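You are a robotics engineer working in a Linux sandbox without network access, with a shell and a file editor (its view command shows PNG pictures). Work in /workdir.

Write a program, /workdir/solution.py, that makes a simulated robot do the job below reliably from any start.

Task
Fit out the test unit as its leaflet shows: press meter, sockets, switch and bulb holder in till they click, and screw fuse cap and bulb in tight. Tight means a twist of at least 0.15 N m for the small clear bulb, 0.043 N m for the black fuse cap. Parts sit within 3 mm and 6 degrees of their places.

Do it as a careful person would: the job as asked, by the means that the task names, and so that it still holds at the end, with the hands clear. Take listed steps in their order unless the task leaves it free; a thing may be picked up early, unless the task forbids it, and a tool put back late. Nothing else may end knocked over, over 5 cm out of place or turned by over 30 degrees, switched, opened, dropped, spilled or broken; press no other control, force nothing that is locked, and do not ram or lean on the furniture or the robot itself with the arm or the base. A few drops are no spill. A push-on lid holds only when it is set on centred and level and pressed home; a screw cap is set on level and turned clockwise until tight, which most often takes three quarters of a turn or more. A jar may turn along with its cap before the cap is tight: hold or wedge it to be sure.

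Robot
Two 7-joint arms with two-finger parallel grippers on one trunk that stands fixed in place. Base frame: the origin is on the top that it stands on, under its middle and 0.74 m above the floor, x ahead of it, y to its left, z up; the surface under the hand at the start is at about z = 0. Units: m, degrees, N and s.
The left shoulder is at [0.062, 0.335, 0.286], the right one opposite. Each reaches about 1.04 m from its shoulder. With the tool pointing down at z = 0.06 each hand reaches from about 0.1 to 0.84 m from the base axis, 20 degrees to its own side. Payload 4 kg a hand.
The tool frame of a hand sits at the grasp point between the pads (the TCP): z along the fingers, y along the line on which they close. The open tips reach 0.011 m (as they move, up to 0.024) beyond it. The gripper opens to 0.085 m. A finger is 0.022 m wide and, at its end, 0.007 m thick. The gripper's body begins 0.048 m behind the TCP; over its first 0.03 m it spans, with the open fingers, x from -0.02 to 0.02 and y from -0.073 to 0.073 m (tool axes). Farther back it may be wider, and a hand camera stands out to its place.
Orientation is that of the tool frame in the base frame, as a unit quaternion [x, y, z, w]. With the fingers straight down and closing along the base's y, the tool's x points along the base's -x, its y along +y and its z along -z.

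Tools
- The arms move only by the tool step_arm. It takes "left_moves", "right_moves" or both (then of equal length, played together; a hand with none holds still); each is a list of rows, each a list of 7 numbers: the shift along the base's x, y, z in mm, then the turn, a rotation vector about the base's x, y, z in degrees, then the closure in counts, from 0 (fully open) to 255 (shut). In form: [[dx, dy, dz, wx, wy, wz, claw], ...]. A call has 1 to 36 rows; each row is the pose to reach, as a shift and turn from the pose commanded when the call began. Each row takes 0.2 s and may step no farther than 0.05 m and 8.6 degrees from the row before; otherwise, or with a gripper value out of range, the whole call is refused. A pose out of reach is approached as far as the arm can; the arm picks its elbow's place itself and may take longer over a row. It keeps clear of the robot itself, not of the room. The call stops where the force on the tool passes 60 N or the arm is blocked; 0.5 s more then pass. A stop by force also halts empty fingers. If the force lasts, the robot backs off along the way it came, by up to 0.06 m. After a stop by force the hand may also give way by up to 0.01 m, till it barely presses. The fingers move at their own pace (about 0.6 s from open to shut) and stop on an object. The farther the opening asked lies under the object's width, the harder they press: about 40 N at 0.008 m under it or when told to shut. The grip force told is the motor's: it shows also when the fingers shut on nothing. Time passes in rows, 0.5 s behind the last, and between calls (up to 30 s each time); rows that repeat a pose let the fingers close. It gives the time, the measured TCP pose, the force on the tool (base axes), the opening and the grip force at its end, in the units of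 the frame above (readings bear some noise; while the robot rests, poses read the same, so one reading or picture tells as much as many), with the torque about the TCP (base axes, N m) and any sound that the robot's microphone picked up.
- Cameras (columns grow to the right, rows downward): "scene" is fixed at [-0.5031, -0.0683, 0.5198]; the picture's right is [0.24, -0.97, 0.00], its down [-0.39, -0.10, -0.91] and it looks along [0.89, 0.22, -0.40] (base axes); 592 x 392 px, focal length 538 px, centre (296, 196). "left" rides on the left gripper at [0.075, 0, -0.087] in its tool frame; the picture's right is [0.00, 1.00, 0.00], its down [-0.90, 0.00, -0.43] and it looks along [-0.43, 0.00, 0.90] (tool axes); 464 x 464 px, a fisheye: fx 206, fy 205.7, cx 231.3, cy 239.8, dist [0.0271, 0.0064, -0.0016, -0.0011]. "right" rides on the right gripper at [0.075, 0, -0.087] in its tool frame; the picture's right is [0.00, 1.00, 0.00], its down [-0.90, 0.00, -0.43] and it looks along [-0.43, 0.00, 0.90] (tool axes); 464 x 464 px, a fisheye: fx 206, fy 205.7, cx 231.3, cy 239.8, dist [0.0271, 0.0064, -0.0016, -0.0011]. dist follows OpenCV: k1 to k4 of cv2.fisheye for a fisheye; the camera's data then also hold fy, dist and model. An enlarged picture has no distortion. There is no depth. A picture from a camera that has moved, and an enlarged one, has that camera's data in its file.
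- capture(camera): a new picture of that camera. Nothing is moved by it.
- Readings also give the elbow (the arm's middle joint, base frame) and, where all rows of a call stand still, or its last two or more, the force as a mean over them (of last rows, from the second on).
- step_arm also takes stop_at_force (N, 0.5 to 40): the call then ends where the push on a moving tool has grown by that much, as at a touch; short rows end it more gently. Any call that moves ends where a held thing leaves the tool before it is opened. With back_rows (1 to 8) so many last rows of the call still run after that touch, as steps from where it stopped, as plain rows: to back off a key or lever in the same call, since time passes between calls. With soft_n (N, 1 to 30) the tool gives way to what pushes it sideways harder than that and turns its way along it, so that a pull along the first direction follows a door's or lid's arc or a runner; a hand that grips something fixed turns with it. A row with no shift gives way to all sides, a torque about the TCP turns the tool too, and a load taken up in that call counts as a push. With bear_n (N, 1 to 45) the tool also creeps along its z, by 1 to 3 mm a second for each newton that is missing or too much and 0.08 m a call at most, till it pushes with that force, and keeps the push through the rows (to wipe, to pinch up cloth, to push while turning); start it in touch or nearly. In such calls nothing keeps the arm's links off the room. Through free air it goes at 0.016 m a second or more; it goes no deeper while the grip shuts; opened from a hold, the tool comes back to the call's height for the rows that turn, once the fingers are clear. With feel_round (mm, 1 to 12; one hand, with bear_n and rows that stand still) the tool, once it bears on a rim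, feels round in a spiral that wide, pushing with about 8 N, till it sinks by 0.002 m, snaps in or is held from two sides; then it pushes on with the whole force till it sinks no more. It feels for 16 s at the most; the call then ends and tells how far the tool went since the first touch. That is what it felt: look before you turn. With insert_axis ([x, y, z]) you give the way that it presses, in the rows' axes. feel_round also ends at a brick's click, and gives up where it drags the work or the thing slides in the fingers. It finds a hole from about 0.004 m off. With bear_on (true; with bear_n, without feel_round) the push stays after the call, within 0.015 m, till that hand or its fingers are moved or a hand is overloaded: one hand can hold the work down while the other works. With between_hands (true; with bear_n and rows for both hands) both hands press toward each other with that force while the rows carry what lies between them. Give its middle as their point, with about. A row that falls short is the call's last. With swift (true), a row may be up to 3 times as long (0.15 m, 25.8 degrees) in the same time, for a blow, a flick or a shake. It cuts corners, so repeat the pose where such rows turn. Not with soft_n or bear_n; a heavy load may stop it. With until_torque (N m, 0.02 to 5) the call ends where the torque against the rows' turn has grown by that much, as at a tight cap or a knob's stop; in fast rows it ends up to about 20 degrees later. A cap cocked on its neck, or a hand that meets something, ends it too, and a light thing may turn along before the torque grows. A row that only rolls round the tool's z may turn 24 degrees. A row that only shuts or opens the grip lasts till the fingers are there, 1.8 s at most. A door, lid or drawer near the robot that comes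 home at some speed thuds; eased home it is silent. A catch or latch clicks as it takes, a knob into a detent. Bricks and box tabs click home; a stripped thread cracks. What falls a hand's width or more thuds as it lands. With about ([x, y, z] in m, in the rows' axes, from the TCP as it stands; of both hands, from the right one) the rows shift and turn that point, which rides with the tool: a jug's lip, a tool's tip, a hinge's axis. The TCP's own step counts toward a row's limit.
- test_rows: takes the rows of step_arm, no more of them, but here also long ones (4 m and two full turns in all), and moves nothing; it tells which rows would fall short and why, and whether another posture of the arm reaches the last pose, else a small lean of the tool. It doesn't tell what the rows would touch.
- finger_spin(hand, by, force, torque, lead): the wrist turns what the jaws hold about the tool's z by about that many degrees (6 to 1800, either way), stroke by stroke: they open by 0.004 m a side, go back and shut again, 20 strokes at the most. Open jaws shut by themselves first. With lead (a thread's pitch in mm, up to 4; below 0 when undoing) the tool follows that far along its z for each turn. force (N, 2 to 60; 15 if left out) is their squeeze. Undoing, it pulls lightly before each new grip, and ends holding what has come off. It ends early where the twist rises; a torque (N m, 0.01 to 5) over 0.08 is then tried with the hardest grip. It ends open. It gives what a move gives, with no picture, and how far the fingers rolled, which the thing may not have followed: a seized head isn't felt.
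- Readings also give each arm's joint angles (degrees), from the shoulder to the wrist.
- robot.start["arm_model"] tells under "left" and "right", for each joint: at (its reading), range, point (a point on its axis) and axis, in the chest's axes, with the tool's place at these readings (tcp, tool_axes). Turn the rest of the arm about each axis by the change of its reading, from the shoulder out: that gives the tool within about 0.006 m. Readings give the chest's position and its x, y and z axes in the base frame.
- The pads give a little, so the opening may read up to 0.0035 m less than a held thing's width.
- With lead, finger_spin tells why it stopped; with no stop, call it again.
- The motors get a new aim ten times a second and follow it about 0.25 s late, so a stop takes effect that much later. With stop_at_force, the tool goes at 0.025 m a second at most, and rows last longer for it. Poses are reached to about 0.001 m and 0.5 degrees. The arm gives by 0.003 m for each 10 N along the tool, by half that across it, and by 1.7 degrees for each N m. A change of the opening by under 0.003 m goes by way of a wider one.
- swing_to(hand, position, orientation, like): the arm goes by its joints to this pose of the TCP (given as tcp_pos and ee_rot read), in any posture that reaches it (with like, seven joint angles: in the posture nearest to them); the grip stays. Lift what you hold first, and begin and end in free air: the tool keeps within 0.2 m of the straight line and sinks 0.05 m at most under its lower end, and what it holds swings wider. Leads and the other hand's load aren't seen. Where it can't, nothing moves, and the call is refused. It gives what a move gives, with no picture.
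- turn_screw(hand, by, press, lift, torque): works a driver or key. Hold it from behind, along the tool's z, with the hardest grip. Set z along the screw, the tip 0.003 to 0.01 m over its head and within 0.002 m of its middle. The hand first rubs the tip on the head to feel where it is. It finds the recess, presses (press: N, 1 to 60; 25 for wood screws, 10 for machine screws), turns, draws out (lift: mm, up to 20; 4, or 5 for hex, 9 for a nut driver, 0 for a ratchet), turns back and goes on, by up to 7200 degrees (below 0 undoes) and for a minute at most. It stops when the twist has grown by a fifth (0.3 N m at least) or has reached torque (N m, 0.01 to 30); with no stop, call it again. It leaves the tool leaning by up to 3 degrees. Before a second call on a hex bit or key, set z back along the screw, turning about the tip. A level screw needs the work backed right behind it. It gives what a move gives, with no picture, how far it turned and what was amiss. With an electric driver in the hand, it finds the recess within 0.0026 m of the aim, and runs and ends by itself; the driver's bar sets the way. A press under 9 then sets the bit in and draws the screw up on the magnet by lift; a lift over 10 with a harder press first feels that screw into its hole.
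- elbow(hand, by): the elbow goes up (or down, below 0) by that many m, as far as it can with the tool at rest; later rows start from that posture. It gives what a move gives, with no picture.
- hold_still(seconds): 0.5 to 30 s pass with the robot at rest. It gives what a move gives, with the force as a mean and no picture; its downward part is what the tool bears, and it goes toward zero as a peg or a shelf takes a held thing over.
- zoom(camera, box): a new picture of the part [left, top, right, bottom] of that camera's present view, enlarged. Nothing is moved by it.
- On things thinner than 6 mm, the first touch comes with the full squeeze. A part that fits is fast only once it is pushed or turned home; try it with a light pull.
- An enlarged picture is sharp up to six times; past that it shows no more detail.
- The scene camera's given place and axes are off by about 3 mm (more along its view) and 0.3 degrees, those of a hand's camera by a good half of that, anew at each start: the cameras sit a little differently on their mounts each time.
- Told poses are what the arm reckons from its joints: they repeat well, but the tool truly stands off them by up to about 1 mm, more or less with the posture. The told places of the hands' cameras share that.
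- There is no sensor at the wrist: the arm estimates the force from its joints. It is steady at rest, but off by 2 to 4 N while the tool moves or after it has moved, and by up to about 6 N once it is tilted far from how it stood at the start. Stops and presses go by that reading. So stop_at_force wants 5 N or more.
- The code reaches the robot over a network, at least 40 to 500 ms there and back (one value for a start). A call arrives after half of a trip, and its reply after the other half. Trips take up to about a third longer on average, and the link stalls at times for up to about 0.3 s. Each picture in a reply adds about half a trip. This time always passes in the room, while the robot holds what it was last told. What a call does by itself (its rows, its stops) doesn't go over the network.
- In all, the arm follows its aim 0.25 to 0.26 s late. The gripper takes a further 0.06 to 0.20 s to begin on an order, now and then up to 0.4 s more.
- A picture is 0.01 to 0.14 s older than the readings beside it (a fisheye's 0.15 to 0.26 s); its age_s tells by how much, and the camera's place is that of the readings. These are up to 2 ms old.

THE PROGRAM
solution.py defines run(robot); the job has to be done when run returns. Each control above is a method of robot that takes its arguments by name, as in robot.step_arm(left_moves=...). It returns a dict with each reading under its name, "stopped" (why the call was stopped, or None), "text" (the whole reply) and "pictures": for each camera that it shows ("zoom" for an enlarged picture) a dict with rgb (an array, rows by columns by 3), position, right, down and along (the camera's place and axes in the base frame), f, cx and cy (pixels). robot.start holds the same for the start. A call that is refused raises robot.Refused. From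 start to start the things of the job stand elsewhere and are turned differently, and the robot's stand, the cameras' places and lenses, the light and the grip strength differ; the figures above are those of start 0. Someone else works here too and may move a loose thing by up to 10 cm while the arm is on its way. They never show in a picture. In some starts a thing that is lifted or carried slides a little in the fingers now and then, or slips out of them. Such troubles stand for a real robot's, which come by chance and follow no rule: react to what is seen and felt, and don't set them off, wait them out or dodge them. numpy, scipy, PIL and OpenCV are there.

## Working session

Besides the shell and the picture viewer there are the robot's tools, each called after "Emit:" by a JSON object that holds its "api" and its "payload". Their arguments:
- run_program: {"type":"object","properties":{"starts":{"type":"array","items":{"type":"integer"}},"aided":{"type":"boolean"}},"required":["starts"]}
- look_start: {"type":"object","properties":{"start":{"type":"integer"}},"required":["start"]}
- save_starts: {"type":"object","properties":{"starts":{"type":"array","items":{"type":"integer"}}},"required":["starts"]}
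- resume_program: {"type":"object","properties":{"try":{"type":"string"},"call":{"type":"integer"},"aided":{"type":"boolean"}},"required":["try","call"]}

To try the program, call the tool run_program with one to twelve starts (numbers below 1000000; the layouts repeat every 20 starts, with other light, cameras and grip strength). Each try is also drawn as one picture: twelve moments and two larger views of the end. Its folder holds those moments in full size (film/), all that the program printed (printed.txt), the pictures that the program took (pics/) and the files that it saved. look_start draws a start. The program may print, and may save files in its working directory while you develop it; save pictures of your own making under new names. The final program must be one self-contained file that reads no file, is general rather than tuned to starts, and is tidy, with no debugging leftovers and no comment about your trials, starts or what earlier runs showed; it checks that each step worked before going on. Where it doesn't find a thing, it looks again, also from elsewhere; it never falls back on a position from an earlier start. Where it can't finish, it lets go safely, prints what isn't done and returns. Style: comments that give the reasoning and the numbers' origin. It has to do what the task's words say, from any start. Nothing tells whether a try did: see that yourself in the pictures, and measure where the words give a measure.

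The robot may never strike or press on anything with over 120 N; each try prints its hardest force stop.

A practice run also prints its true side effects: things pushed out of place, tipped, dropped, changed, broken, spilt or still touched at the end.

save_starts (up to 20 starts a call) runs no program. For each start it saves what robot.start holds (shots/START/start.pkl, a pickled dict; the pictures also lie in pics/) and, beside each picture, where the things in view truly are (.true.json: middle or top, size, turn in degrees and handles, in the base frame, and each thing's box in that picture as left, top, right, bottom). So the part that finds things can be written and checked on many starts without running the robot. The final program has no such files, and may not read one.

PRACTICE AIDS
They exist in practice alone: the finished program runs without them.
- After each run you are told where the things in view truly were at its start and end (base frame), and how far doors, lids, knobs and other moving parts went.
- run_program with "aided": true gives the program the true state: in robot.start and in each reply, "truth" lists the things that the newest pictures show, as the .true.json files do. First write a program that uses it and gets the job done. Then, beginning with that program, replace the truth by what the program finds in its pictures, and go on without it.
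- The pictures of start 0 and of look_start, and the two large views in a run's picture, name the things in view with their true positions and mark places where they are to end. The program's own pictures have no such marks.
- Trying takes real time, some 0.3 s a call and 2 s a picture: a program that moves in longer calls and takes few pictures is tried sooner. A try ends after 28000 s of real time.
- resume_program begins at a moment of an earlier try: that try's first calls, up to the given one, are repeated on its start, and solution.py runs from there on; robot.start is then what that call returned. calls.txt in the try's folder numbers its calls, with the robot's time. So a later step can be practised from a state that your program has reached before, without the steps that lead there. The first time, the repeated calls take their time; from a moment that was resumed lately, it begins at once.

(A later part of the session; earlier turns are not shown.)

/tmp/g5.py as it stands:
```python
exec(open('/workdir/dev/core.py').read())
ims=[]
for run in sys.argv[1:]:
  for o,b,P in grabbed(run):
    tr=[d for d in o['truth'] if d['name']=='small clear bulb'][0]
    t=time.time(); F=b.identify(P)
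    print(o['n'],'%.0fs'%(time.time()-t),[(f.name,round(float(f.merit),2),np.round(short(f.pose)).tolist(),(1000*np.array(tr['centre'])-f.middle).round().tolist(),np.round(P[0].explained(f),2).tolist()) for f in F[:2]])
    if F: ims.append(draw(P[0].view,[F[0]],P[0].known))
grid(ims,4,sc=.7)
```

```bash
cd /workdir && cat src/10_head.py src/70_job.py
```

```text
"""Fit out the test unit as its leaflet shows.

The leaflet's steps are: meter, both sockets, switch, fuse cap, bulb holder, bulb.

Everything on the table is known by a model made of convex solids. The same models serve to
find things in the hand cameras' pictures, to measure their poses by their outlines, and to keep
the hands off them. A part that can't go straight from where it lies to its place is first set
down somewhere better. Just before a part goes in, it and the unit are measured from one camera
pose, so that the errors of the arm drop out.

Lengths are in mm, angles in degrees. A pose is a 4 x 4 matrix, in the base frame unless its name
says otherwise.
"""
import contextlib
import copy
import itertools
import re
from collections import namedtuple
from functools import cached_property, lru_cache

import cv2
import numpy as np
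from numpy.linalg import inv, norm
from scipy.ndimage import gaussian_filter1d, maximum_filter, minimum_filter
from scipy.spatial import ConvexHull
from scipy.spatial.transform import Rotation


class Setback(Exception):
    """A step didn't work out; its text says how that showed."""


class DeadEnd(Setback):
    """A setback after which everything is as before, so that trying again seldom helps."""


def first(results):
    """The first of the results that isn't None; later ones aren't worked out."""
    return next((result for result in results if result is not None), None)


# ------------------------------------------------------------------------------------------ poses

UP = np.array([0.0, 0.0, 1.0])


def pose(x=0.0, y=0.0, z=0.0, yaw=0.0, pitch=0.0, roll=0.0):
    """A frame at (x, y, z), turned about z, then about its new y, then about its new x."""
    angles = np.radians([yaw, pitch, roll])
    (cz, cy, cx), (sz, sy, sx) = np.cos(angles), np.sin(angles)
    return np.array([[cz * cy, cz * sy * sx - sz * cx, cz * sy * cx + sz * sx, x],
                     [sz * cy, sz * sy * sx + cz * cx, sz * sy * cx - cz * sx, y],
                     [-sy, cy * sx, cy * cx, z], [0, 0, 0, 1]])


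def apply(frame, points):
    return np.asarray(points, float) @ frame[:3, :3].T + frame[:3, 3]


def shifted(frame, shift):
    new = frame.copy()
    new[:3, 3] += shift
    return new


def moved(frame, step):
    """The frame shifted by step[:3] and turned about its own origin by the vector step[3:]."""
    new = shifted(frame, step[:3])
    new[:3, :3] = Rotation.from_rotvec(step[3:], degrees=True).as_matrix() @ frame[:3, :3]
    return new


def step_between(start, end):
    """The step for which moved(start, step) is end."""
    turn = Rotation.from_matrix(end[:3, :3] @ start[:3, :3].T).as_rotvec(degrees=True)
    return np.r_[end[:3, 3] - start[:3, 3], turn]


def heading_of(vector):
    return np.degrees(np.arctan2(vector[1], vector[0]))


def tilt_of(frame):
    return np.degrees(np.arccos(np.clip(frame[2, 2], -1, 1)))


def wrapped(angle):
    return (angle + 180) % 360 - 180


def unit_length(vectors):
    return vectors / (norm(vectors, axis=-1, keepdims=True) + 1e-12)


# pose(x, y, z, yaw, pitch) @ DOWNWARD is a hand whose fingers point down, whose camera lies toward
# yaw, and which leans by pitch to the camera's side.
DOWNWARD = pose(roll=180)


# ---------------------------------------------------------------------------------------- the job

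TOUCH = 7  # N; the force reading wanders by up to 4 N while the arm moves
PRESS = 18  # N; the catches give at about 10 N, and parts slide in the grip from 22 N on
STROKE = 120  # degrees by which a part is screwed in before the fingers take a new hold
TRIES = 24  # moves allowed for each part; a dead end counts as five


class Fitter:
    """Handles the parts."""

    def __init__(self, bench):
        self.bench, self.planner = bench, Planner(bench)
        self.last_touched = None  # where to look first for a part that is lost

    def squeeze(self, part, grasp):
        """Shut the fingers. The full force comes 8 mm under a part's width; glass gets less."""
        self.bench.arm.set_opening(grasp.width - 6.5 if part.solids[0].colour == GLASS else 0)

    def grip(self, move):
        """Take hold of a part, looking again at each stage: it may be moved as the hand nears."""
        bench, (part, arm, grasp, source, _) = self.bench, move
        for stage in range(3):
            # Once the fingers are round it, they may hide too much of it for a measurement.
            there = bench.refine(part) or stage and not bench.is_gone(part)
            if not there or norm(step_between(source.where, part.pose)[:3]) > 8:
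                part.pose = None
                raise Setback("it is no longer where it was seen")
            goal = part.pose @ grasp.hold
            if stage and norm(step_between(arm.aim, goal)[:3]) < 1.2:
                break
            if not arm.line(goal, 5, stop_at_force=TOUCH):
                raise Setback("the hand didn't get down to it")
        self.squeeze(part, grasp)
        if arm.width < 10 or grasp.square and abs(arm.width - grasp.width) > 3.5:
            part.pose = None
            raise Setback("the fingers didn't close on it")
        held = inv(arm.pose) @ part.pose
        held[1, 3] = inv(grasp.hold)[1, 3]  # the closing fingers centre it between them
        arm.held, part.pose = part.at(held), None

    def still_held(self):
        """Whether the part is still in the hand: without it, the fingers shut as far as asked."""
        arm = self.bench.arm
        if arm.held and arm.width < np.interp(-arm.closure, np.negative(COUNTS), OPENINGS) + 2:
            arm.held = None
        return bool(arm.held)

    def measure_held(self):
        """See how the part sits in the fingers. Tells whether it could be made out.

        Between the pads it can swivel, and slide, mostly downward. Matches are compared by the
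        length of outline found, not by its share, which also grows if a faint piece is hidden.
        """
        bench, arm = self.bench, self.bench.arm
        hand, held = arm.pose, arm.held.at(arm.pose @ arm.held.pose)
        view, known = arm.zoom(held.middle, held.radius + 10), bench.scenery(held)
        axes = np.kron(np.eye(2), pose(yaw=heading_of(hand[:3, 1]) - 90)[:3, :3])
        firm = fit(held, view, known, axes * [1, 1, 0.7, 0.3, 0.7, 1.5], (2, 1.5, 0.8, 0.5))
        slid = max((fit(held.at(shifted(held.pose, axes[:3, :3] @ [x, 0, -z])), view, known,
                        axes * [3, 1, 8, 0.5, 10, 1.5], (5, 4, 3, 2, 1.5, 0.8, 0.5), held.pose)
                    for x, z in ((0, 0), (-5, 3), (5, 3), (0, 7))), key=lambda each: each.found)
        match = slid if slid.found > 1.3 * firm.found else firm
        if match.share > 0.4:
            arm.held = held.at(inv(hand) @ match.where)
        return match.share > 0.4

    def bring(self, grasp, place):
        """Carry the held part over a place. Gives the tool pose that puts it there."""
        bench, arm, where, host = self.bench, self.bench.arm, place.where, place.host
        if self.still_held():
            bench.travel(place.hover)
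        if not self.still_held():
            raise Setback("it slipped out of the fingers")
        if not self.measure_held() and host is bench.unit:
            raise Setback("it can't be made out in the hand")
        # The hand makes up for a little sliding, but a thread must stay on the wrist's axis.
        slid = abs(step_between(grasp.hold, inv(arm.held.pose)))
        aside, askew = (2.5, 4) if arm.held.thread and host is bench.unit else (7, 8)
        if norm(slid[:2]) > aside or slid[2] > 5 or norm(slid[3:5]) > askew:
            raise Setback("it has slid in the fingers")
        if host:
            within = inv(host.pose) @ where
            if not bench.refine(host, (host.middle + arm.held.at(where).middle) / 2, 80, 4):
                raise Setback(f"the {host.name} can't be made out")
            where = host.pose @ within
        return where @ inv(arm.held.pose)

    def lower_into(self, goal, depth):
        """Lower the held part into a hole, in which it is that deep when the tool is at goal."""
        arm = self.bench.arm

        def entered():
            return arm.pose[2, 3] - goal[2, 3] < depth / 2

        if not arm.line(shifted(goal, (depth + 5) * UP), 10):
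            raise Setback("the hand didn't get to the hole")
        arm.line(shifted(goal, -7 * UP), 1.5, stop_at_force=TOUCH)
        if not entered():
            arm.follow([arm.aim] * 4, bear_n=8, feel_round=3, insert_axis=[0, 0, -1])
        if not entered():
            raise Setback("it didn't go into its hole")

    def press_home(self):
        """Press the part in till it clicks, and then onto its seat.

        The click is the proof. A trial pull would undo it: the catches let go at about 7 N.
        """
        arm = self.bench.arm
        for _ in range(2):
            arm.shift(-18 * UP, 1.0, stop_at_force=PRESS)
            if arm.last_sound == "snap":
                return
        raise Setback("it didn't click in")

    def screw_home(self, part, grasp):
        """Turn the part till the twist is reached, and once more to see that it stays so.

        The strokes are kept short and about the wrist's middle. In long ones the arm helps by
        swinging its elbow far out, and the hand no longer stays on the thread's axis.
        """
        arm, thread = self.bench.arm, part.thread
        start, stroke = arm.aim, STROKE / 2
        for _ in range((thread.turns + 2) * 360 // STROKE):
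            reply = arm.act("finger_spin", hand=arm.side, by=stroke, force=15,
                            torque=thread.torque, lead=thread.pitch)
            text, rolled = reply["text"], reply.get("fingers rolled", 0)
            self.let_go(grasp)
            if arm.last_sound == "pop":  # the bulb has drawn its holder off the catches
                self.squeeze(part, grasp)
                try:
                    self.press_home()
                finally:
                    self.let_go(grasp)
            part.turned += rolled
            if "torque asked" in text and rolled < 15 and part.turned > 360 * (thread.turns - 0.5):
                return
            if "nothing" in text:
                raise Setback("it is no longer between the fingers")
            arm.line(shifted(start, (arm.aim[2, 3] - start[2, 3]) * UP) @ pose(yaw=-STROKE / 2))
            stroke = STROKE
        raise Setback("it didn't come tight")

    def let_go(self, grasp):
        self.bench.arm.set_opening(grasp.opening)
        self.bench.arm.held = None

    def back_off(self, grasp, place):
        """Go back the way the hand came to a place, as far as it isn't back already."""
        arm = self.bench.arm
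        way = unit_length(place.hover[:3, 3] - (place.where @ grasp.hold)[:3, 3])
        left = way @ (place.hover[:3, 3] - arm.aim[:3, 3])
        if left > 2 and norm(np.cross(way, place.hover[:3, 3] - arm.aim[:3, 3])) < 40:
            arm.shift(left * way)

    def set_down(self, part, grasp, place):
        arm, goal = self.bench.arm, self.bring(grasp, place)
        if place.host:
            self.lower_into(goal, STAND_TOP - part.nest[2, 3])
        else:
            arm.line(shifted(goal, 15 * UP), 10)
            arm.line(shifted(goal, -2 * UP), 1.0, stop_at_force=TOUCH)
        part.pose = place.where
        self.let_go(grasp)

    def check(self, part):
        """See that a part sits in its seat, well within the task's 3 mm and 6 degrees."""
        bench = self.bench
        for again in range(3):
            part.pose = bench.unit.pose @ part.seat
            if again:
                bench.go_and_look(apply(part.pose, part.solids[0].corners), (35, 20), 300)
            bench.refine(bench.unit, (bench.unit.middle + part.middle) / 2, 80, 4)
            part.pose = seat = bench.unit.pose @ part.seat
            if bench.refine(part, turn=2):
                off = step_between(seat, part.pose)
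                if norm(off[:3]) < 2.5 and norm(off[3:]) < 5:
                    bench.count_as_fitted(part)
                    return
        raise Setback("it doesn't show in its seat")

    def put_aside(self, part, grasp):
        """Set a part that is left in the hand down safely: upright, or else as it hangs."""
        arm, planner = self.bench.arm, self.planner
        hanging = part.at(arm.pose @ arm.held.pose)
        as_it_hangs = planner.on_table(hanging, [hanging.pose])
        for targets in [*planner.upright_places(hanging), as_it_hangs]:
            grasp = grasp._replace(hold=inv(arm.held.pose))
            place = planner.place(arm, part, grasp, targets)
            if place:
                with contextlib.suppress(Setback):
                    self.set_down(part, grasp, place)
                self.back_off(grasp, place)
                if not self.still_held():
                    return
        # With nowhere to go, it is lowered onto whatever is below rather than dropped.
        above = arm.aim
        arm.shift(-above[2, 3] * UP, 2, stop_at_force=TOUCH)
        self.let_go(grasp)
        arm.line(above)

    def carry_out(self, move):
        """Make a move. However it ends, the hand is empty and in free air afterwards."""
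        bench, (part, arm, grasp, source, target) = self.bench, move
        bench.use(arm)
        arm.set_opening(grasp.opening)
        bench.travel(source.hover)
        near, arm.last_sound = source, None
        try:
            self.grip(move)
            # A part that has dropped into its own hole stays in it.
            way = step_between(source.where, target.where)
            if target.host is not bench.unit or norm(way[:2]) > 3 or way[2] < -3:
                self.back_off(grasp, source)
                near = target
                if target.host is not bench.unit:
                    self.set_down(part, grasp, target)
                    return
                self.lower_into(self.bring(grasp, target), part.lead_in)
            if part.thread:
                self.screw_home(part, grasp)
            else:
                self.press_home()
            self.let_go(grasp)
        finally:
            self.last_touched = np.r_[arm.pose[:2, 3], 20.0]
            if not self.still_held():
                self.let_go(grasp)
            self.back_off(grasp, near)
            if self.still_held():
                self.put_aside(part, grasp)
        self.check(part)

    def advance(self, part):
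        """Make one move with a part, or with a neighbour that hems it in."""
        self.bench.inspect(part, self.last_touched)
        move = self.planner.next_move(part)
        if not move:
            raise DeadEnd("no hand can get at it")
        try:
            self.carry_out(move)
        except Setback:
            self.planner.failed.append(move)
            raise

    def fit(self, part):
        tries = TRIES
        while not part.fitted:
            if tries <= 0:
                raise Setback(f"the {part.name} could not be fitted")
            try:
                self.advance(part)
            except Setback as setback:
                print(f"{part.name}: {setback}")
                tries -= 4 * isinstance(setback, DeadEnd)
            tries -= 1


def run(robot):
    bench = Bench(robot)
    try:
        bench.get_ready()
        for part in bench.parts:
            Fitter(bench).fit(part)
    except Setback as setback:
        print(f"Stopping: {setback}")
    try:
        bench.withdraw()
    except Setback as setback:
        print(f"The hand stays where it is: {setback}")
    undone = [part.name for part in bench.parts if not part.fitted]
    print("Not fitted: " + ", ".join(undone) if undone else "All parts are fitted.")
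```

```bash
cd /workdir && export OMP_NUM_THREADS=1 OPENBLAS_NUM_THREADS=1 && time python /tmp/g5.py 022_start163 022_start160 021_start166 2>&1 | cut -c1-330
```

```text
248 2s [('stand', 0.39, [211.0, -31.0, 0.0, -134.0, -0.0, 0.0], [-19.0, -16.0, 28.0], [0.0, 0.28]), ('bulb', 0.23, [124.0, -22.0, 11.0, -30.0, 77.0, 0.0], [37.0, -7.0, 22.0], [0.59, 0.01])]
250 9s [('bulb', 0.09, [148.0, -68.0, 36.0, 24.0, 77.0, 0.0], [11.0, 7.0, -4.0], [0.31, 0.0]), ('bulb', 0.08, [147.0, -65.0, 37.0, 20.0, 77.0, -0.0], [11.0, 6.0, -4.0], [0.15, 0.02])]
254 30s [('bulb', 0.23, [203.0, -71.0, 25.0, 1.0, -0.0, -0.0], [-11.0, 24.0, -21.0], [-3.03, 0.48]), ('stand', 0.22, [208.0, -33.0, -0.0, 46.0, -0.0, -0.0], [-16.0, -14.0, 28.0], [-0.0, 0.16])]
277 2s [('bulb', 0.33, [192.0, -51.0, 3.0, -133.0, 0.0, 0.0], [1.0, 1.0, 1.0], [0.33, 0.32]), ('stand', 0.39, [209.0, -34.0, -0.0, -134.0, 0.0, 0.0], [-16.0, -16.0, 28.0], [-0.0, 0.28])]
280 10s [('bulb', 0.28, [192.0, -51.0, 4.0, -133.0, 0.0, 0.0], [1.0, 1.0, 0.0], [0.32, 0.25]), ('bulb', 0.12, [173.0, -64.0, 26.0, -1.0, -0.0, -0.0], [20.0, 14.0, -22.0], [0.01, 0.52])]
286 38s [('bulb', 0.3, [192.0, -51.0, 4.0, -132.0, 0.0, 0.0], [1.0, 1.0, 0.0], [-1.22, 0.01]), ('bulb', 0.29, [192.0, -51.0, 3.0, 108.0, 1.0, 0.0], [1.0, 1.0, 0.0], [-0.24, 0.0])]
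289 1s [('bulb', 0.63, [193.0, -52.0, 4.0, -135.0, 0.0, 0.0], [0.0, 2.0, 0.0], [0.87, 0.38]), ('bulb', 0.44, [210.0, -122.0, 11.0, 122.0, 77.0, -0.0], [2.0, 42.0, 22.0], [0.87, 0.29])]
291 1s [('bulb', 0.75, [194.0, -49.0, 4.0, -136.0, 0.0, -0.0], [-1.0, -1.0, -0.0], [0.88, 0.6]), ('bulb', 0.6, [101.0, -89.0, 11.0, 13.0, 77.0, 0.0], [56.0, 30.0, 22.0], [0.87, 0.69])]
298 1s [('bulb', 0.76, [197.0, -52.0, 5.0, -135.0, 0.0, 0.0], [-4.0, 2.0, -1.0], [0.86, 0.61]), ('bulb', 0.56, [195.0, -63.0, 11.0, -22.0, 77.0, -0.0], [-36.0, 27.0, 22.0], [0.86, 0.67])]
308 1s [('bulb', 0.37, [155.0, -96.0, 11.0, 61.0, 77.0, -0.0], [21.0, 15.0, 22.0], [0.79, 0.29]), ('stand', 0.33, [209.0, -32.0, -0.0, -134.0, -0.0, -0.0], [-16.0, -18.0, 28.0], [0.0, 0.28])]
318 1s [('bulb', 0.64, [192.0, -49.0, 3.0, -134.0, -0.0, 0.0], [1.0, -1.0, 1.0], [0.84, 0.34]), ('bulb', 0.36, [129.0, -74.0, 11.0, 26.0, 77.0, 0.0], [31.0, 8.0, 22.0], [0.58, 0.36])]
320 1s [('bulb', 0.77, [192.0, -49.0, 4.0, -136.0, -0.0, 0.0], [1.0, -1.0, 0.0], [0.79, 0.68]), ('bulb', 0.41, [193.0, -49.0, 11.0, 121.0, 77.0, 0.0], [18.0, -32.0, 22.0], [0.56, 0.56])]
332 1s [('bulb', 0.75, [192.0, -49.0, 4.0, -136.0, -0.0, 0.0], [2.0, -1.0, 0.0], [0.76, 0.65]), ('stand', 0.42, [208.0, -34.0, -0.0, -134.0, -0.0, -0.0], [-15.0, -16.0, 28.0], [-0.0, 0.57])]
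342 2s [('bulb', 0.28, [193.0, -51.0, 4.0, -135.0, -0.0, -0.0], [0.0, 1.0, -0.0], [0.08, 0.05]), ('bulb', 0.29, [189.0, -53.0, 11.0, -59.0, 77.0, -0.0], [-15.0, 34.0, 22.0], [0.67, 0.01])]
255 2s [('bulb', 0.36, [221.0, -14.0, 37.0, -136.0, 77.0, -0.0], [6.0, 2.0, -2.0], [0.66, 0.12]), ('bulb', 0.34, [220.0, -13.0, 37.0, -128.0, 77.0, 0.0], [4.0, 4.0, -2.0], [0.68, 0.12])]
257 9s [('bulb', 0.37, [224.0, -15.0, 37.0, -133.0, 77.0, 0.0], [3.0, 4.0, -2.0], [0.69, 0.15]), ('bulb', 0.37, [224.0, -15.0, 37.0, -134.0, 77.0, 0.0], [3.0, 4.0, -2.0], [0.69, 0.15])]
261 38s [('bulb', 0.44, [227.0, -12.0, 43.0, -103.0, 87.0, 31.0], [1.0, 1.0, -1.0], [0.46, 0.05]), ('bulb', 0.29, [227.0, -3.0, 37.0, -127.0, 77.0, 0.0], [-3.0, -5.0, -2.0], [0.71, 0.06])]
309 8s [('bulb', 0.4, [191.0, -48.0, 4.0, -135.0, -0.0, -0.0], [1.0, 1.0, 0.0], [0.4, 0.4]), ('stand', 0.28, [208.0, -32.0, -0.0, -135.0, -0.0, 0.0], [-16.0, -15.0, 28.0], [0.0, 0.09])]
341 1s [('bulb', 0.73, [187.0, -50.0, 4.0, -135.0, -0.0, 0.0], [5.0, 3.0, -1.0], [0.85, 0.75]), ('bulb', 0.6, [94.0, -82.0, 11.0, 1.0, 77.0, 0.0], [62.0, 34.0, 22.0], [0.81, 0.91])]
343 1s [('bulb', 0.63, [190.0, -48.0, 5.0, -136.0, -0.0, 0.0], [2.0, 1.0, -1.0], [0.64, 0.55]), ('bulb', 0.51, [198.0, -47.0, 11.0, -171.0, 77.0, -0.0], [29.0, 6.0, 22.0], [0.57, 0.41])]
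348 2s [('bulb', 0.72, [191.0, -48.0, 4.0, -134.0, -0.0, -0.0], [1.0, 1.0, 0.0], [0.79, 0.52]), ('bulb', 0.35, [132.0, -95.0, 37.0, 47.0, 77.0, -0.0], [35.0, 22.0, -4.0], [0.6, 0.24])]
358 2s [('bulb', 0.55, [194.0, -46.0, 4.0, -137.0, -0.0, -0.0], [-2.0, -1.0, -0.0], [0.83, 0.22]), ('bulb', 0.41, [217.0, -90.0, 37.0, 118.0, 77.0, -0.0], [-8.0, 11.0, -4.0], [0.73, 0.31])]
359 1s [('bulb', 0.58, [194.0, -46.0, 4.0, -137.0, -0.0, -0.0], [-2.0, -1.0, -0.0], [0.84, 0.25]), ('bulb', 0.28, [238.0, -106.0, 11.0, 122.0, 77.0, 0.0], [-27.0, 28.0, 22.0], [0.59, 0.26])]
362 2s [('bulb', 0.82, [192.0, -48.0, 4.0, -135.0, -0.0, -0.0], [0.0, 1.0, 0.0], [0.91, 0.69]), ('bulb', 0.55, [199.0, -146.0, 11.0, 87.0, 77.0, 0.0], [-9.0, 63.0, 22.0], [0.81, 0.78])]
367 2s [('bulb', 0.46, [194.0, -45.0, 4.0, -135.0, -0.0, -0.0], [-2.0, -2.0, -0.0], [0.45, 0.29]), ('bulb', 0.13, [215.0, -89.0, 37.0, 121.0, 77.0, -0.0], [-4.0, 11.0, -4.0], [0.29, 0.06])]
371 2s [('bulb', 0.3, [194.0, -45.0, 4.0, -133.0, -0.0, -0.0], [-2.0, -2.0, -0.0], [-0.43, 0.43]), ('stand', 0.33, [211.0, -28.0, 0.0, -135.0, -0.0, 0.0], [-19.0, -19.0, 28.0], [-0.03, 0.49])]
238 9s [('bulb', 0.63, [305.0, 63.0, 67.0, 42.0, 77.0, 0.0], [0.0, 1.0, -0.0], [-0.85, 0.85]), ('bulb', 0.63, [305.0, 63.0, 68.0, 42.0, 77.0, 0.0], [-0.0, 1.0, -1.0], [-0.85, 0.85])]
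272 10s [('bulb', 0.32, [316.0, 24.0, 67.0, 85.0, 77.0, -0.0], [13.0, 28.0, -0.0], [-0.38, 0.55]), ('bulb', 0.3, [316.0, 25.0, 69.0, 85.0, 77.0, 0.0], [13.0, 27.0, -2.0], [-0.4, 0.56])]
273 8s [('bulb', 0.28, [315.0, 26.0, 68.0, 83.0, 77.0, 0.0], [13.0, 26.0, -2.0], [-0.08, 0.56]), ('bulb', 0.27, [307.0, 26.0, 67.0, 74.0, 77.0, 0.0], [15.0, 27.0, 0.0], [0.11, 0.51])]
282 10s [('bulb', 0.82, [307.0, 63.0, 69.0, 44.0, 77.0, 0.0], [-1.0, -0.0, -2.0], [-0.51, 0.69]), ('bulb', 0.8, [307.0, 63.0, 69.0, 44.0, 77.0, 0.0], [-1.0, 0.0, -2.0], [-0.51, 0.69])]
283 8s [('bulb', 0.81, [307.0, 63.0, 68.0, 44.0, 77.0, 0.0], [-1.0, -0.0, -2.0], [-0.68, 0.71]), ('bulb', 0.8, [307.0, 63.0, 69.0, 44.0, 77.0, 0.0], [-1.0, 0.0, -2.0], [-0.68, 0.71])]
286 10s [('bulb', 0.32, [347.0, 183.0, 67.0, -134.0, 77.0, 0.0], [10.0, -69.0, -1.0], [-1.99, 0.22]), ('bulb', 0.3, [346.0, 182.0, 67.0, -134.0, 77.0, 0.0], [11.0, -68.0, -0.0], [-2.0, 0.22])]
292 8s [('bulb', 0.75, [303.0, 65.0, 69.0, 40.0, 77.0, 0.0], [2.0, 0.0, -2.0], [0.17, 0.82]), ('bulb', 0.74, [303.0, 65.0, 69.0, 40.0, 77.0, -0.0], [2.0, 0.0, -2.0], [0.17, 0.82])]
real	3m57.842s
user	3m57.145s
sys	0m0.566s
```

```bash
cd /workdir && cat src/20_shapes.py src/25_models.py src/30_vision.py
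```

```text
# ----------------------------------------------------------------------------------------- shapes

# Typical RGB values of faces that look upward. They are only compared in log colour and against
# the table in the same picture, so brightness and colour cast don't matter.
TABLE = (62, 80, 98)
BLACK = (46, 49, 52)
UNLIT = (19, 19, 17)
WHITE = (170, 176, 175)
BEIGE = (167, 167, 151)
GREEN = (73, 94, 83)
RED = (148, 48, 45)
BRASS = (155, 133, 62)
PALE_BLUE = (105, 127, 143)
GLASS = (110, 119, 120)  # with the table showing through
GLASS_RIM = (105, 105, 100)
CREAM = (140, 143, 132)
STEEL = (125, 142, 155)
WOOD = (129, 105, 73)
BROWN = (36, 27, 17)
GREY = (85, 88, 88)
PAPER = (170, 172, 170)


class Solid:
    """A convex piece of a model: the hull of some corners, grown by the radius of its edges."""

    def __init__(self, corners, colour=BLACK, rounding=0.0):
        self.corners = np.array(corners, float)
        self.colour, self.rounding, self.sunk = colour, rounding, 0.0
        self.centre = (self.corners.min(0) + self.corners.max(0)) / 2
        self.radius = norm(self.corners - self.centre, axis=1).max() + 2 * rounding
        hull = ConvexHull(self.corners)
        self.planes = np.unique(hull.equations.round(5), axis=0) - [0, 0, 0, rounding]
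        normals = hull.equations[:, :3]
        creases = [(np.delete(hull.simplices[i], k), (i, j))
                   for i, around in enumerate(hull.neighbors) for k, j in enumerate(around)
                   if i < j and normals[i] @ normals[j] < 0.9999]
        self.edges = self.corners[np.array([ends for ends, _ in creases])]
        self.flanks = normals[np.array([faces for _, faces in creases])]

    @cached_property
    def wire(self):
        """Points along the edges. Two convex solids can't meet unless an edge of one does."""
        spacing = max(2, self.radius / 20)
        return np.vstack([self.corners] + [np.linspace(a, b, int(norm(b - a) / spacing) + 2)[1:-1]
                                           for a, b in self.edges if norm(b - a) > 2 * spacing])

    def outline(self, eye, spacing):
        """Evenly spaced points of the outline seen from eye, and the way outward at each."""
        sight = unit_length(eye - self.edges[:, 0])
        on_outline = np.einsum("efk,ek->ef", self.flanks, sight).prod(1) < 0
        start = self.edges[on_outline, 0]
        along = self.edges[on_outline, 1] - start
        lengths = norm(np.cross(along, sight[on_outline]), axis=1)
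        ends = np.cumsum(lengths)
        marks = np.arange(spacing / 2, lengths.sum(), spacing)
        edge = np.searchsorted(ends, marks)
        points = start[edge] + along[edge] * (1 - (ends[edge] - marks) / lengths[edge])[:, None]
        outward = unit_length(np.cross(along[edge], eye - points))
        outward *= np.sign(np.sum(outward * (points - self.centre), 1))[:, None]
        return points + self.rounding * outward, outward

    def entry(self, eye, rays):
        """How far each ray from eye goes till it enters the solid; infinite if it doesn't."""
        reach = np.full(len(rays), np.inf, np.float32)
        to_centre = self.centre - eye
        near = np.flatnonzero(to_centre @ to_centre - (rays @ to_centre) ** 2 < self.radius ** 2)
        rate = self.planes[:, :3] @ rays[near].T + 1e-12
        crossing = -(self.planes[:, :3] @ eye + self.planes[:, 3])[:, None] / rate
        enters = np.where(rate < 0, crossing, 0).max(0)
        leaves = np.where(rate > 0, crossing, np.inf).min(0)
        reach[near] = np.where((0 < enters) & (enters < leaves), enters, np.inf)
        return reach

    def distance(self, points):
        """A lower bound of each point's distance from the solid, exact in front of a face."""
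        return (self.planes[:, :3] @ points.T + self.planes[:, 3:]).max(0)


def box(xs, ys, zs, colour=BLACK, rounding=0.0):
    spans = [(min(span) + rounding, max(span) - rounding) for span in (xs, ys, zs)]
    return Solid(list(itertools.product(*spans)), colour, rounding)


def block(width, depth, zs, colour=BLACK, at=(0, 0), rounding=0.0):
    return box((at[0] - width / 2, at[0] + width / 2), (at[1] - depth / 2, at[1] + depth / 2), zs,
               colour, rounding)


def turned(profile, colour=BLACK, at=(0, 0)):
    """A solid of revolution from pairs of diameter and height."""
    return Solid([(at[0] + d / 2 * np.cos(a), at[1] + d / 2 * np.sin(a), z)
                  for d, z in profile for a in np.radians(range(0, 360, 12))], colour)


def cylinder(diameter, zs, colour=BLACK, at=(0, 0)):
    return turned([(diameter, z) for z in zs], colour, at)


class Thing:
    """A model and where it is; pose is None while that isn't known.

    plain: whether it looks like its model. Other things only hide what is behind them.
    repeat: the turn about its axis after which it is the same again.
    fallen: how else than upright it can rest, as pairs of a tilt and a turn about its axis.
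    merit: how well it matched the picture in which it was recognised.
    """
    repeat, fallen, merit = 360, (), 0.0

    def __init__(self, name, solids, where=None, plain=True):
        self.name, self.solids, self.pose, self.plain = name, [], where, plain
        self.add(solids)

    def add(self, solids):
        self.solids = self.solids + solids
        self.corners = np.vstack([solid.corners for solid in self.solids])
        self.centre = (self.corners.min(0) + self.corners.max(0)) / 2
        self.radius = norm(self.corners - self.centre, axis=1).max() + 2
        self.spheres = np.array([[*solid.centre, solid.radius] for solid in self.solids])

    @property
    def middle(self):
        return apply(self.pose, self.centre)

    def at(self, where):
        twin = copy.copy(self)
        twin.pose = where
        return twin

    def resting(self, where, level=0.0):
        """The pose where, raised or lowered till the thing rests on that level."""
        foot = where[2, 3] if tilt_of(where) < 1 else apply(where, self.corners)[:, 2].min()
        return shifted(where, (level - foot) * UP)

    def lying(self, attitudes, level):
        """Twins that rest on a level, at each of some pairs of tilt and turn, in every heading."""
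        return [self.at(self.resting(pose(yaw=yaw, pitch=tilt) @ pose(yaw=spin), level))
                for tilt, spin in attitudes
                for yaw in range(0, 360 if tilt % 180 else self.repeat, 15)]

    def gap(self, others, enough):
        """The least distance to the other things, up to enough; below 0 if they overlap."""
        least, middle = enough, self.middle
        for other in others:
            if norm(middle - other.middle) > self.radius + other.radius + least:
                continue
            there = inv(other.pose) @ self.pose
            centres = apply(there, self.spheres[:, :3])
            for theirs in other.solids:
                for k in np.flatnonzero(theirs.distance(centres) - self.spheres[:, 3] < least):
                    mine = self.solids[k]
                    least = min(
                        least, theirs.distance(apply(there, mine.wire)).min() - mine.rounding,
                        mine.distance(apply(inv(there), theirs.wire)).min() - theirs.rounding)
                    if least < 0:
                        return least
        return least


def without(things, some):
    """The things, less some of them and their twins."""
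    return [thing for thing in things if all(thing.name != other.name for other in some)]


# ----------------------------------------------------------------------------------------- models

# All sizes are measured from enlarged pictures. A model's origin is the middle of its foot. Seen
# from the unit's labelled front, its x points right and its y to the back.
PANEL = 56.0
METER_AT, HOLDER_AT = (-56, 34), (54, 32)
BLACK_AT, WHITE_AT, SWITCH_AT, FUSE_AT = (-70, -34), (-12, -34), (38, -34), (77, -34)
BULB_NEST, FUSE_NEST = (24, 0), (-30, 0)
STAND_TOP = 26.0


def cutout(width, depth, at):
    """A hole in the unit's 3 mm panel. Its outline lies on its walls, under a 0.7 mm chamfer."""
    hole = block(width, depth, (PANEL, PANEL + 0.05), UNLIT, at)
    walls = block(width, depth, (PANEL - 3, PANEL - 0.7), UNLIT, at)
    hole.edges, hole.flanks, hole.sunk = walls.edges, walls.flanks * [-1, -1, 1], 5.0
    return hole


def socket(colour):
    rings = [cylinder(6.5, (29.3, 29.4), BRASS, (x, 0)) for x in (-9.5, 9.5)]
    bores = [cylinder(5.4, (29.4, 29.5), BLACK, (x, 0)) for x in (-9.5, 9.5)]
    return [block(34.7, 38.7, (20.2, 29.3), colour, rounding=1.1), block(28, 32, (2, 20.2)),
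            *rings, *bores]


def wedge(width, section):
    return [Solid([(x, y, z) for x in (-width / 2, width / 2) for y, z in section], PAPER)]


UNIT = [block(200, 150, (0, PANEL), BEIGE, rounding=1.0),
        cutout(48.7, 36.7, METER_AT), cutout(28.7, 28.7, HOLDER_AT),
        cutout(28.7, 32.7, BLACK_AT), cutout(28.7, 32.7, WHITE_AT), cutout(14.7, 20.7, SWITCH_AT),
        cylinder(18, (PANEL, PANEL + 4), BLACK, FUSE_AT),
        block(190, 13, (PANEL, PANEL + 0.2), GREEN, (0, -63)),
        block(244, 24, (0, 4), BEIGE)]
STAND = [block(95.8, 47.8, (0, STAND_TOP), WOOD, rounding=0.4),
         cylinder(28, (STAND_TOP, STAND_TOP + 0.05), BROWN, BULB_NEST),
         cylinder(7.1, (STAND_TOP, STAND_TOP + 0.05), BROWN, FUSE_NEST)]
# The leaflet's origin is the middle of its lower edge, from which it leans back on its easel.
LEAFLET = wedge(428, [(-1, 0), (136, 266), (146, 266), (192, 0)])
# It is recognised by its hem, with bare table before it.
LEAFLET_HEM = wedge(420, [(0, 0), (35, 66), (35, 0)]) + [block(480, 60, (0, 0.05), TABLE)]

# A part's first solid is the one to hold it by.
METER = [block(54.8, 42.8, (20, 29), rounding=0.9), block(48, 36, (2, 20)),
         block(40, 28, (29, 29.2), PALE_BLUE, (-3.5, 2)),
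         cylinder(5.5, (29, 30), BRASS, (21.6, -14))]
SWITCH = [block(19, 25, (14.2, 23.3), rounding=1.6), block(14, 20, (2, 14.2)),
          block(11, 17, (23.3, 25.4), RED)]
FUSE_CAP = [turned([(17.2, 21.3), (17.2, 32), (14.3, 33.3)]), cylinder(5.1, (5, 21.3), GLASS),
            cylinder(5.1, (0.5, 5), GREY), cylinder(5, (5, 5.1), WHITE)]
HOLDER = [cylinder(39, (15.6, 38), WHITE), cylinder(42, (12, 15.6), WHITE),
          block(28, 28, (1.7, 12), WHITE), cylinder(32, (38, 38.05), GREY)]
GLOBE = 44.7
BULB = [turned([(GLOBE * np.cos(a), 51.5 + GLOBE / 2 * np.sin(a))
                for a in np.radians(range(-84, 85, 12))], GLASS),
        turned([(9.5, 0.4), (26.1, 8.7), (26.1, 24.4)], STEEL), cylinder(26.1, (24.4, 24.5), CREAM),
        turned([(26.1, 24.5), (28.2, 36)], GLASS)]

Thread = namedtuple("Thread", "turns pitch torque")


class Part(Thing):
    """A thing to be fitted.

    seat: its pose in the unit's frame when it is home.
    perch: the same when it rests on its catches or on the start of its thread.
    lead_in: how deep its foot is in the hole when it is perched.
    bite: how far the fingers' tips go past the middle of its first solid.
    nest: for a part that hardly stands on its own, its pose in the stand's frame.
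    spare: the solid to hold it by where the first is out of reach; by default the whole part.
    """

    def __init__(self, name, solids, seat, lead_in, repeat, fallen, bite, thread=None, nest=None,
                 spare=None):
        super().__init__(name, solids)
        self.seat, self.lead_in, self.repeat, self.fallen = seat, lead_in, repeat, fallen
        self.bite, self.thread, self.nest = bite, thread, nest
        self.turned, self.fitted = 0.0, False
        self.perch = seat @ pose(z=thread.turns * thread.pitch if thread else 4)
        self.handles = solids[0], spare or Solid(self.corners, rounding=solids[0].rounding)


def parts_in_order():
    """The parts as the leaflet lists them.

    The bites keep the tips 2 mm above a flange's underside. The torques are twice what the task
    asks, since the wrist's twist is only an estimate.
    """
    boxlike = [(79, 0), (79, 90), (180, 0)]
    return [
        Part("meter", METER, pose(*METER_AT, 36), 16, 360, boxlike + [(79, 180), (79, 270)], 2),
        Part("black socket", socket(BLACK), pose(*BLACK_AT, 36), 16, 180, boxlike, 2.5),
        Part("white socket", socket(WHITE), pose(*WHITE_AT, 36), 16, 180, boxlike, 2.5),
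        Part("switch", SWITCH, pose(*SWITCH_AT, 42), 10, 180, boxlike, 2.5),
        Part("fuse cap", FUSE_CAP, pose(*FUSE_AT, 40), 18, 15, [(90, 0), (180, 0)], 4.5,
             Thread(2, 1.0, 0.09), pose(*FUSE_NEST, 6)),
        Part("bulb holder", HOLDER, pose(*HOLDER_AT, 44), 8, 90, [(94, 0), (94, 45), (180, 0)], 8),
        Part("bulb", BULB, pose(*HOLDER_AT, 60), 11, 15, [(77, 0)], 10,
             Thread(3, 3.63, 0.3), pose(*BULB_NEST, 4), spare=BULB[1])]


# The gripper's opening at some counts of its closure, and how far its tips then reach past the TCP.
OPENINGS = (0, 18.2, 34.8, 52, 85.3)
COUNTS = (255, 200, 150, 100, 0)
TIPS = (23.9, 24.1, 23.1, 20.6, 11.0)
PAD_CORNER = 5.0


def fingers(opening):
    """Each finger's 22 by 37.5 mm rubber pad, its grey flank toward the camera, and its back."""
    tip, solids = np.interp(opening, OPENINGS, TIPS), []
    edge = [(11, tip - 37.5)] + [
        (11 - PAD_CORNER * (1 - np.cos(a)), tip - PAD_CORNER * (1 - np.sin(a)))
        for a in np.radians(range(0, 91, 15))]
    for side in (-1, 1):
        inner, rubber, outer, back = side * (opening / 2 + np.array([0, 1.65, 6.55, 14.5]))
        solids += [Solid([(s * x, y, z) for x, z in edge for s in (-1, 1) for y in (inner, outer)]),
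                   Solid([(x + 0.05, y, z) for x, z in edge[:4] for y in (rubber, outer)], GREY),
                   box((-6, 6), (outer, back), (tip - 44, tip - 5))]
    return solids


@lru_cache(maxsize=None)
def hand_model(opening):
    """The gripper in its tool frame: fingers, their linkages, palm, body, plug, camera, mount."""
    tip, inner = np.interp(opening, OPENINGS, TIPS), opening / 2
    crank_y, crank_z = 65 + opening / 12, -69 - opening / 4.25
    linkage = [(inner + 1, tip - 40), (inner + 17, tip - 36), (inner + 33, tip - 44),
               (crank_y, crank_z + 5), (crank_y, crank_z - 7), (8, -80)]
    return Thing("hand", [
        *fingers(opening),
        *[Solid([(x, side * y, z) for x in (-19, 19) for y, z in linkage]) for side in (-1, 1)],
        block(36, 84, (-100, -48)), cylinder(78, (-175, -95)),
        box((-55, -35), (-18, 18), (-122, -79)), box((62, 95), (-13, 13), (-118, -80)),
        box((36, 76), (-45, 45), (-165, -133))], np.eye(4), plain=False)


# The robot's fixed parts: the mast with its foot and plates, and the arms' columns with the 16 mm
# that the robot itself keeps from them.
TRUNK = Thing("trunk", [
    cylinder(100, (0, 40), GREY), block(72, 72, (40, 60)), cylinder(60, (60, 87)),
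    Solid([(x, s * y, z) for x, y in ((-115, 37), (75, 28)) for s in (-1, 1) for z in (87, 110)]),
    Solid(apply(pose(z=110, pitch=-13.2), cylinder(34, (0, 600)).corners)),
    cylinder(136, (0, 340), WHITE, (60, 330)), cylinder(136, (0, 340), WHITE, (60, -330))],
    np.eye(4), plain=False)
# Upper arm, forearm, and from the wrist to the TCP, as robot.start["arm_model"] gives them.
UPPER_ARM, FOREARM, WRIST = 420.8, 314.4, 309.5
LINKS = [Thing("link", [cylinder(diameter, span, WHITE)], plain=False) for diameter, span in (
    (104, (-50, UPPER_ARM + 50)), (94, (-50, FOREARM + 45)), (84, (-45, WRIST - 165)))]


# ----------------------------------------------------------------------------------------- vision

TOE = 12  # with this added, an sRGB value is about a power of the light


def log_colour(rgb):
    """Brightness and two hues on a log scale. Hue counts threefold, as shadows leave it alone."""
    red, green, blue = np.moveaxis(np.log(np.asarray(rgb, np.float32) + TOE), -1, 0)
    return np.stack([(red + green + blue) / 3, 3 * (blue - red), 3 * (green - red)], -1)


def sample(image, pixels):
    pixels = pixels.astype(np.float32)
    return cv2.remap(image, pixels[..., 0], pixels[..., 1], cv2.INTER_LINEAR,
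                     borderMode=cv2.BORDER_REPLICATE)


class View:
    """A picture and the pose of its camera (x right, y down, z along the view)."""

    def __init__(self, picture, camera, gains=1.0):
        self.rgb = np.maximum((np.float32(picture["rgb"]) + TOE) * np.float32(gains) - TOE, 0)
        self.camera, self.eye = camera, camera[:3, 3]
        self.focal = np.array([picture["f"], picture.get("fy", picture["f"])])
        self.centre = np.array([picture["cx"], picture["cy"]]) - 0.5
        self.size = np.array(self.rgb.shape[1::-1])
        self.fisheye = picture.get("model") == "fisheye"
        if self.fisheye:
            self.angles = np.linspace(0, 1.6, 400)
            self.radii = self.angles * np.polyval([*picture["dist"][::-1], 1], self.angles ** 2)

    def project(self, points):
        local = (points - self.eye) @ self.camera[:3, :3]
        if self.fisheye:
            angle = np.arctan2(norm(local[..., :2], axis=-1), local[..., 2])
            radius = np.interp(angle, self.angles, self.radii)
            flat = unit_length(local[..., :2]) * radius[..., None]
        else:
            flat = local[..., :2] / np.maximum(local[..., 2:], 1e-3)
        return self.centre + self.focal * flat

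    def rays(self, pixels):
        flat = (pixels - self.centre) / self.focal
        radius = norm(flat, axis=-1, keepdims=True)
        angle = np.interp(radius, self.radii, self.angles) if self.fisheye else np.arctan(radius)
        local = np.concatenate([unit_length(flat) * np.sin(angle), np.cos(angle)], -1)
        return local @ self.camera[:3, :3].T

    def shows(self, pixels):
        """Whether pixels lie in the picture. A fisheye's rim can't be enlarged and is left out."""
        if self.fisheye:
            return norm(pixels - self.centre, axis=-1) < 0.46 * self.size[0]
        return np.all((pixels > 3) & (pixels < self.size - 4), -1)

    def shows_point(self, points):
        return self.shows(self.project(points))


def entries(things, eye, rays):
    """For each solid of the things (rows), how far each ray (columns) goes till it enters."""
    rows = []
    for thing in things:
        local_eye, local_rays = apply(inv(thing.pose), eye), rays @ thing.pose[:3, :3]
        rows += [solid.entry(local_eye, local_rays) for solid in thing.solids]
    return np.array(rows)


def visible_outline(thing, others, eye):
    """Points of a thing's outlines that can be seen from eye against another colour.

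    Gives the points, the way outward at each and the step in log colour to expect that way.
    """
    spacing = thing.radius / 40
    pieces = [solid.outline(apply(inv(thing.pose), eye), spacing) for solid in thing.solids]
    owner = np.repeat(np.arange(len(pieces)), [len(points) for points, _ in pieces])
    points = apply(thing.pose, np.vstack([points for points, _ in pieces]))
    outward = np.vstack([way for _, way in pieces]) @ thing.pose[:3, :3].T
    solids = [solid for each in [thing, *others] for solid in each.solids]
    # A ray that passes just outside an outline meets what hides it, or else its background.
    reach = entries([thing, *others], eye, unit_length(points + 0.2 * outward - eye))
    reach[owner, np.arange(len(points))] = np.inf
    slack = 0.7 + np.array([solid.sunk for solid in thing.solids])[owner]
    opaque = [solid.colour != GLASS for solid in solids]
    seen = reach[opaque].min(0) > norm(points - eye, axis=1) - slack
    colours = log_colour([GLASS_RIM if solid.colour == GLASS else solid.colour
                          for solid in solids] + [TABLE])
    step = colours[np.where(np.isfinite(reach.min(0)), reach.argmin(0), -1)] - colours[owner]
    keep = seen & (norm(step, axis=1) > 0.2)
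    return points[keep], outward[keep], unit_length(step[keep])


def find_edges(view, pixels, normals, steps, span):
    """How many pixels along each normal the expected colour step lies, and whether it was found."""
    offsets = np.arange(-round(span) - 4, round(span) + 4.1, 0.5)
    line = pixels[:, None] + normals[:, None] * offsets[:, None]
    aside = (normals[:, ::-1] * [-1, 1])[:, None]
    lines = [sample(view.rgb, line + k * aside) for k in range(-2, 3)]
    profile = np.mean(lines, 0)
    slopes = 2 * gaussian_filter1d(log_colour([profile, lines[0], lines[-1]]), 2, axis=2, order=1)
    strength, one_side, other_side = np.einsum("lnsk,nk->lns", slopes, steps)
    # An edge is alike on neighbouring lines, so what differs between them is grain. Twice the
    # median of that is about four times the grain that is left in their mean.
    least = max(0.02, 2 * np.median(abs(one_side - other_side)))
    peak = (strength >= np.roll(strength, 1, 1)) & (strength > np.roll(strength, -1, 1))
    peak &= strength > np.maximum(least, 0.4 * norm(slopes[0], axis=2))
    peak &= abs(offsets) <= span + 1
    merit = peak * np.sqrt(abs(strength)) * np.exp(-0.5 * (offsets / span) ** 2)
    found = offsets[merit.argmax(1)]
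    # A lens blurs light, not log colour, so the edge's exact place is taken from linear values.
    rise = norm(gaussian_filter1d((profile / 255) ** 2.2, 1.5, axis=1, order=1), axis=2)
    for _ in range(3):
        weight = rise ** 2 * np.exp(-0.5 * ((offsets - found[:, None]) / 1.5) ** 2) + 1e-20
        found = weight @ offsets / weight.sum(1)
    return found, peak.any(1)


# found: how many points of the outline lie on an edge. share: their share of the visible outline.
Match = namedtuple("Match", "where found share")


def fit(thing, view, others, freedom, spans=(3, 1.5, 0.8, 0.5), expected=None):
    """The pose at which a thing's outlines lie on the edges in a picture.

    freedom: how far the pose may be off the expected one (by default thing.pose): along and about
        the base's axes, or a 6 x 6 matrix whose columns are such steps. The turns are about the
        middle of the thing's first solid.
    spans: how far from the outline edges are sought, round by round.
    """
    expected = thing.pose if expected is None else expected
    pivot = np.eye(6)
    pivot[:3, 3:] = np.radians(np.cross(np.eye(3), expected[:3, :3] @ thing.solids[0].centre))
    freedom = pivot @ (np.diag(freedom) if np.ndim(freedom) == 1 else freedom)
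    where = thing.pose
    for span in spans:
        points, outward, steps = visible_outline(thing.at(where), others, view.eye)
        shown = view.shows_point(points)
        points, outward, steps = points[shown], outward[shown], steps[shown]
        if len(points) < 20:
            return Match(where, 0, 0.0)
        pixels = view.project(points)
        along = view.project(points + 0.1 * np.cross(outward, unit_length(points - view.eye)))
        normals = unit_length((along - pixels)[:, ::-1] * [-1, 1])
        per_mm = np.sum((view.project(points + 0.1 * outward) - pixels) * normals, 1) / 0.1
        normals, per_mm = normals * np.sign(per_mm)[:, None], abs(per_mm)
        pixel_span = max(span * np.median(per_mm), 2.5)
        gaps, found = find_edges(view, pixels, normals, steps, pixel_span)
        lever = np.radians(np.cross(points - where[:3, 3], outward))
        slopes, left = (np.c_[outward, lever] * per_mm[:, None])[found], gaps[found]
        # Least squares with Cauchy weights. Neighbouring edge points err together, so each counts
        # as if it were uncertain by 3 pixels against the freedom.
        design, wanted = slopes @ freedom, left + slopes @ step_between(expected, where)
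        for width in (1, 0.5, 0.3, 0.3):
            weighted = design.T / (1 + (left / (width * pixel_span)) ** 2) / 3 ** 2
            amounts = np.linalg.solve(weighted @ design + np.eye(6), weighted @ wanted)
            left = wanted - design @ amounts
        where = moved(expected, freedom @ amounts)
    close = np.sum(abs(left) < 0.8 * pixel_span)
    return Match(where, close, close / len(points))
```

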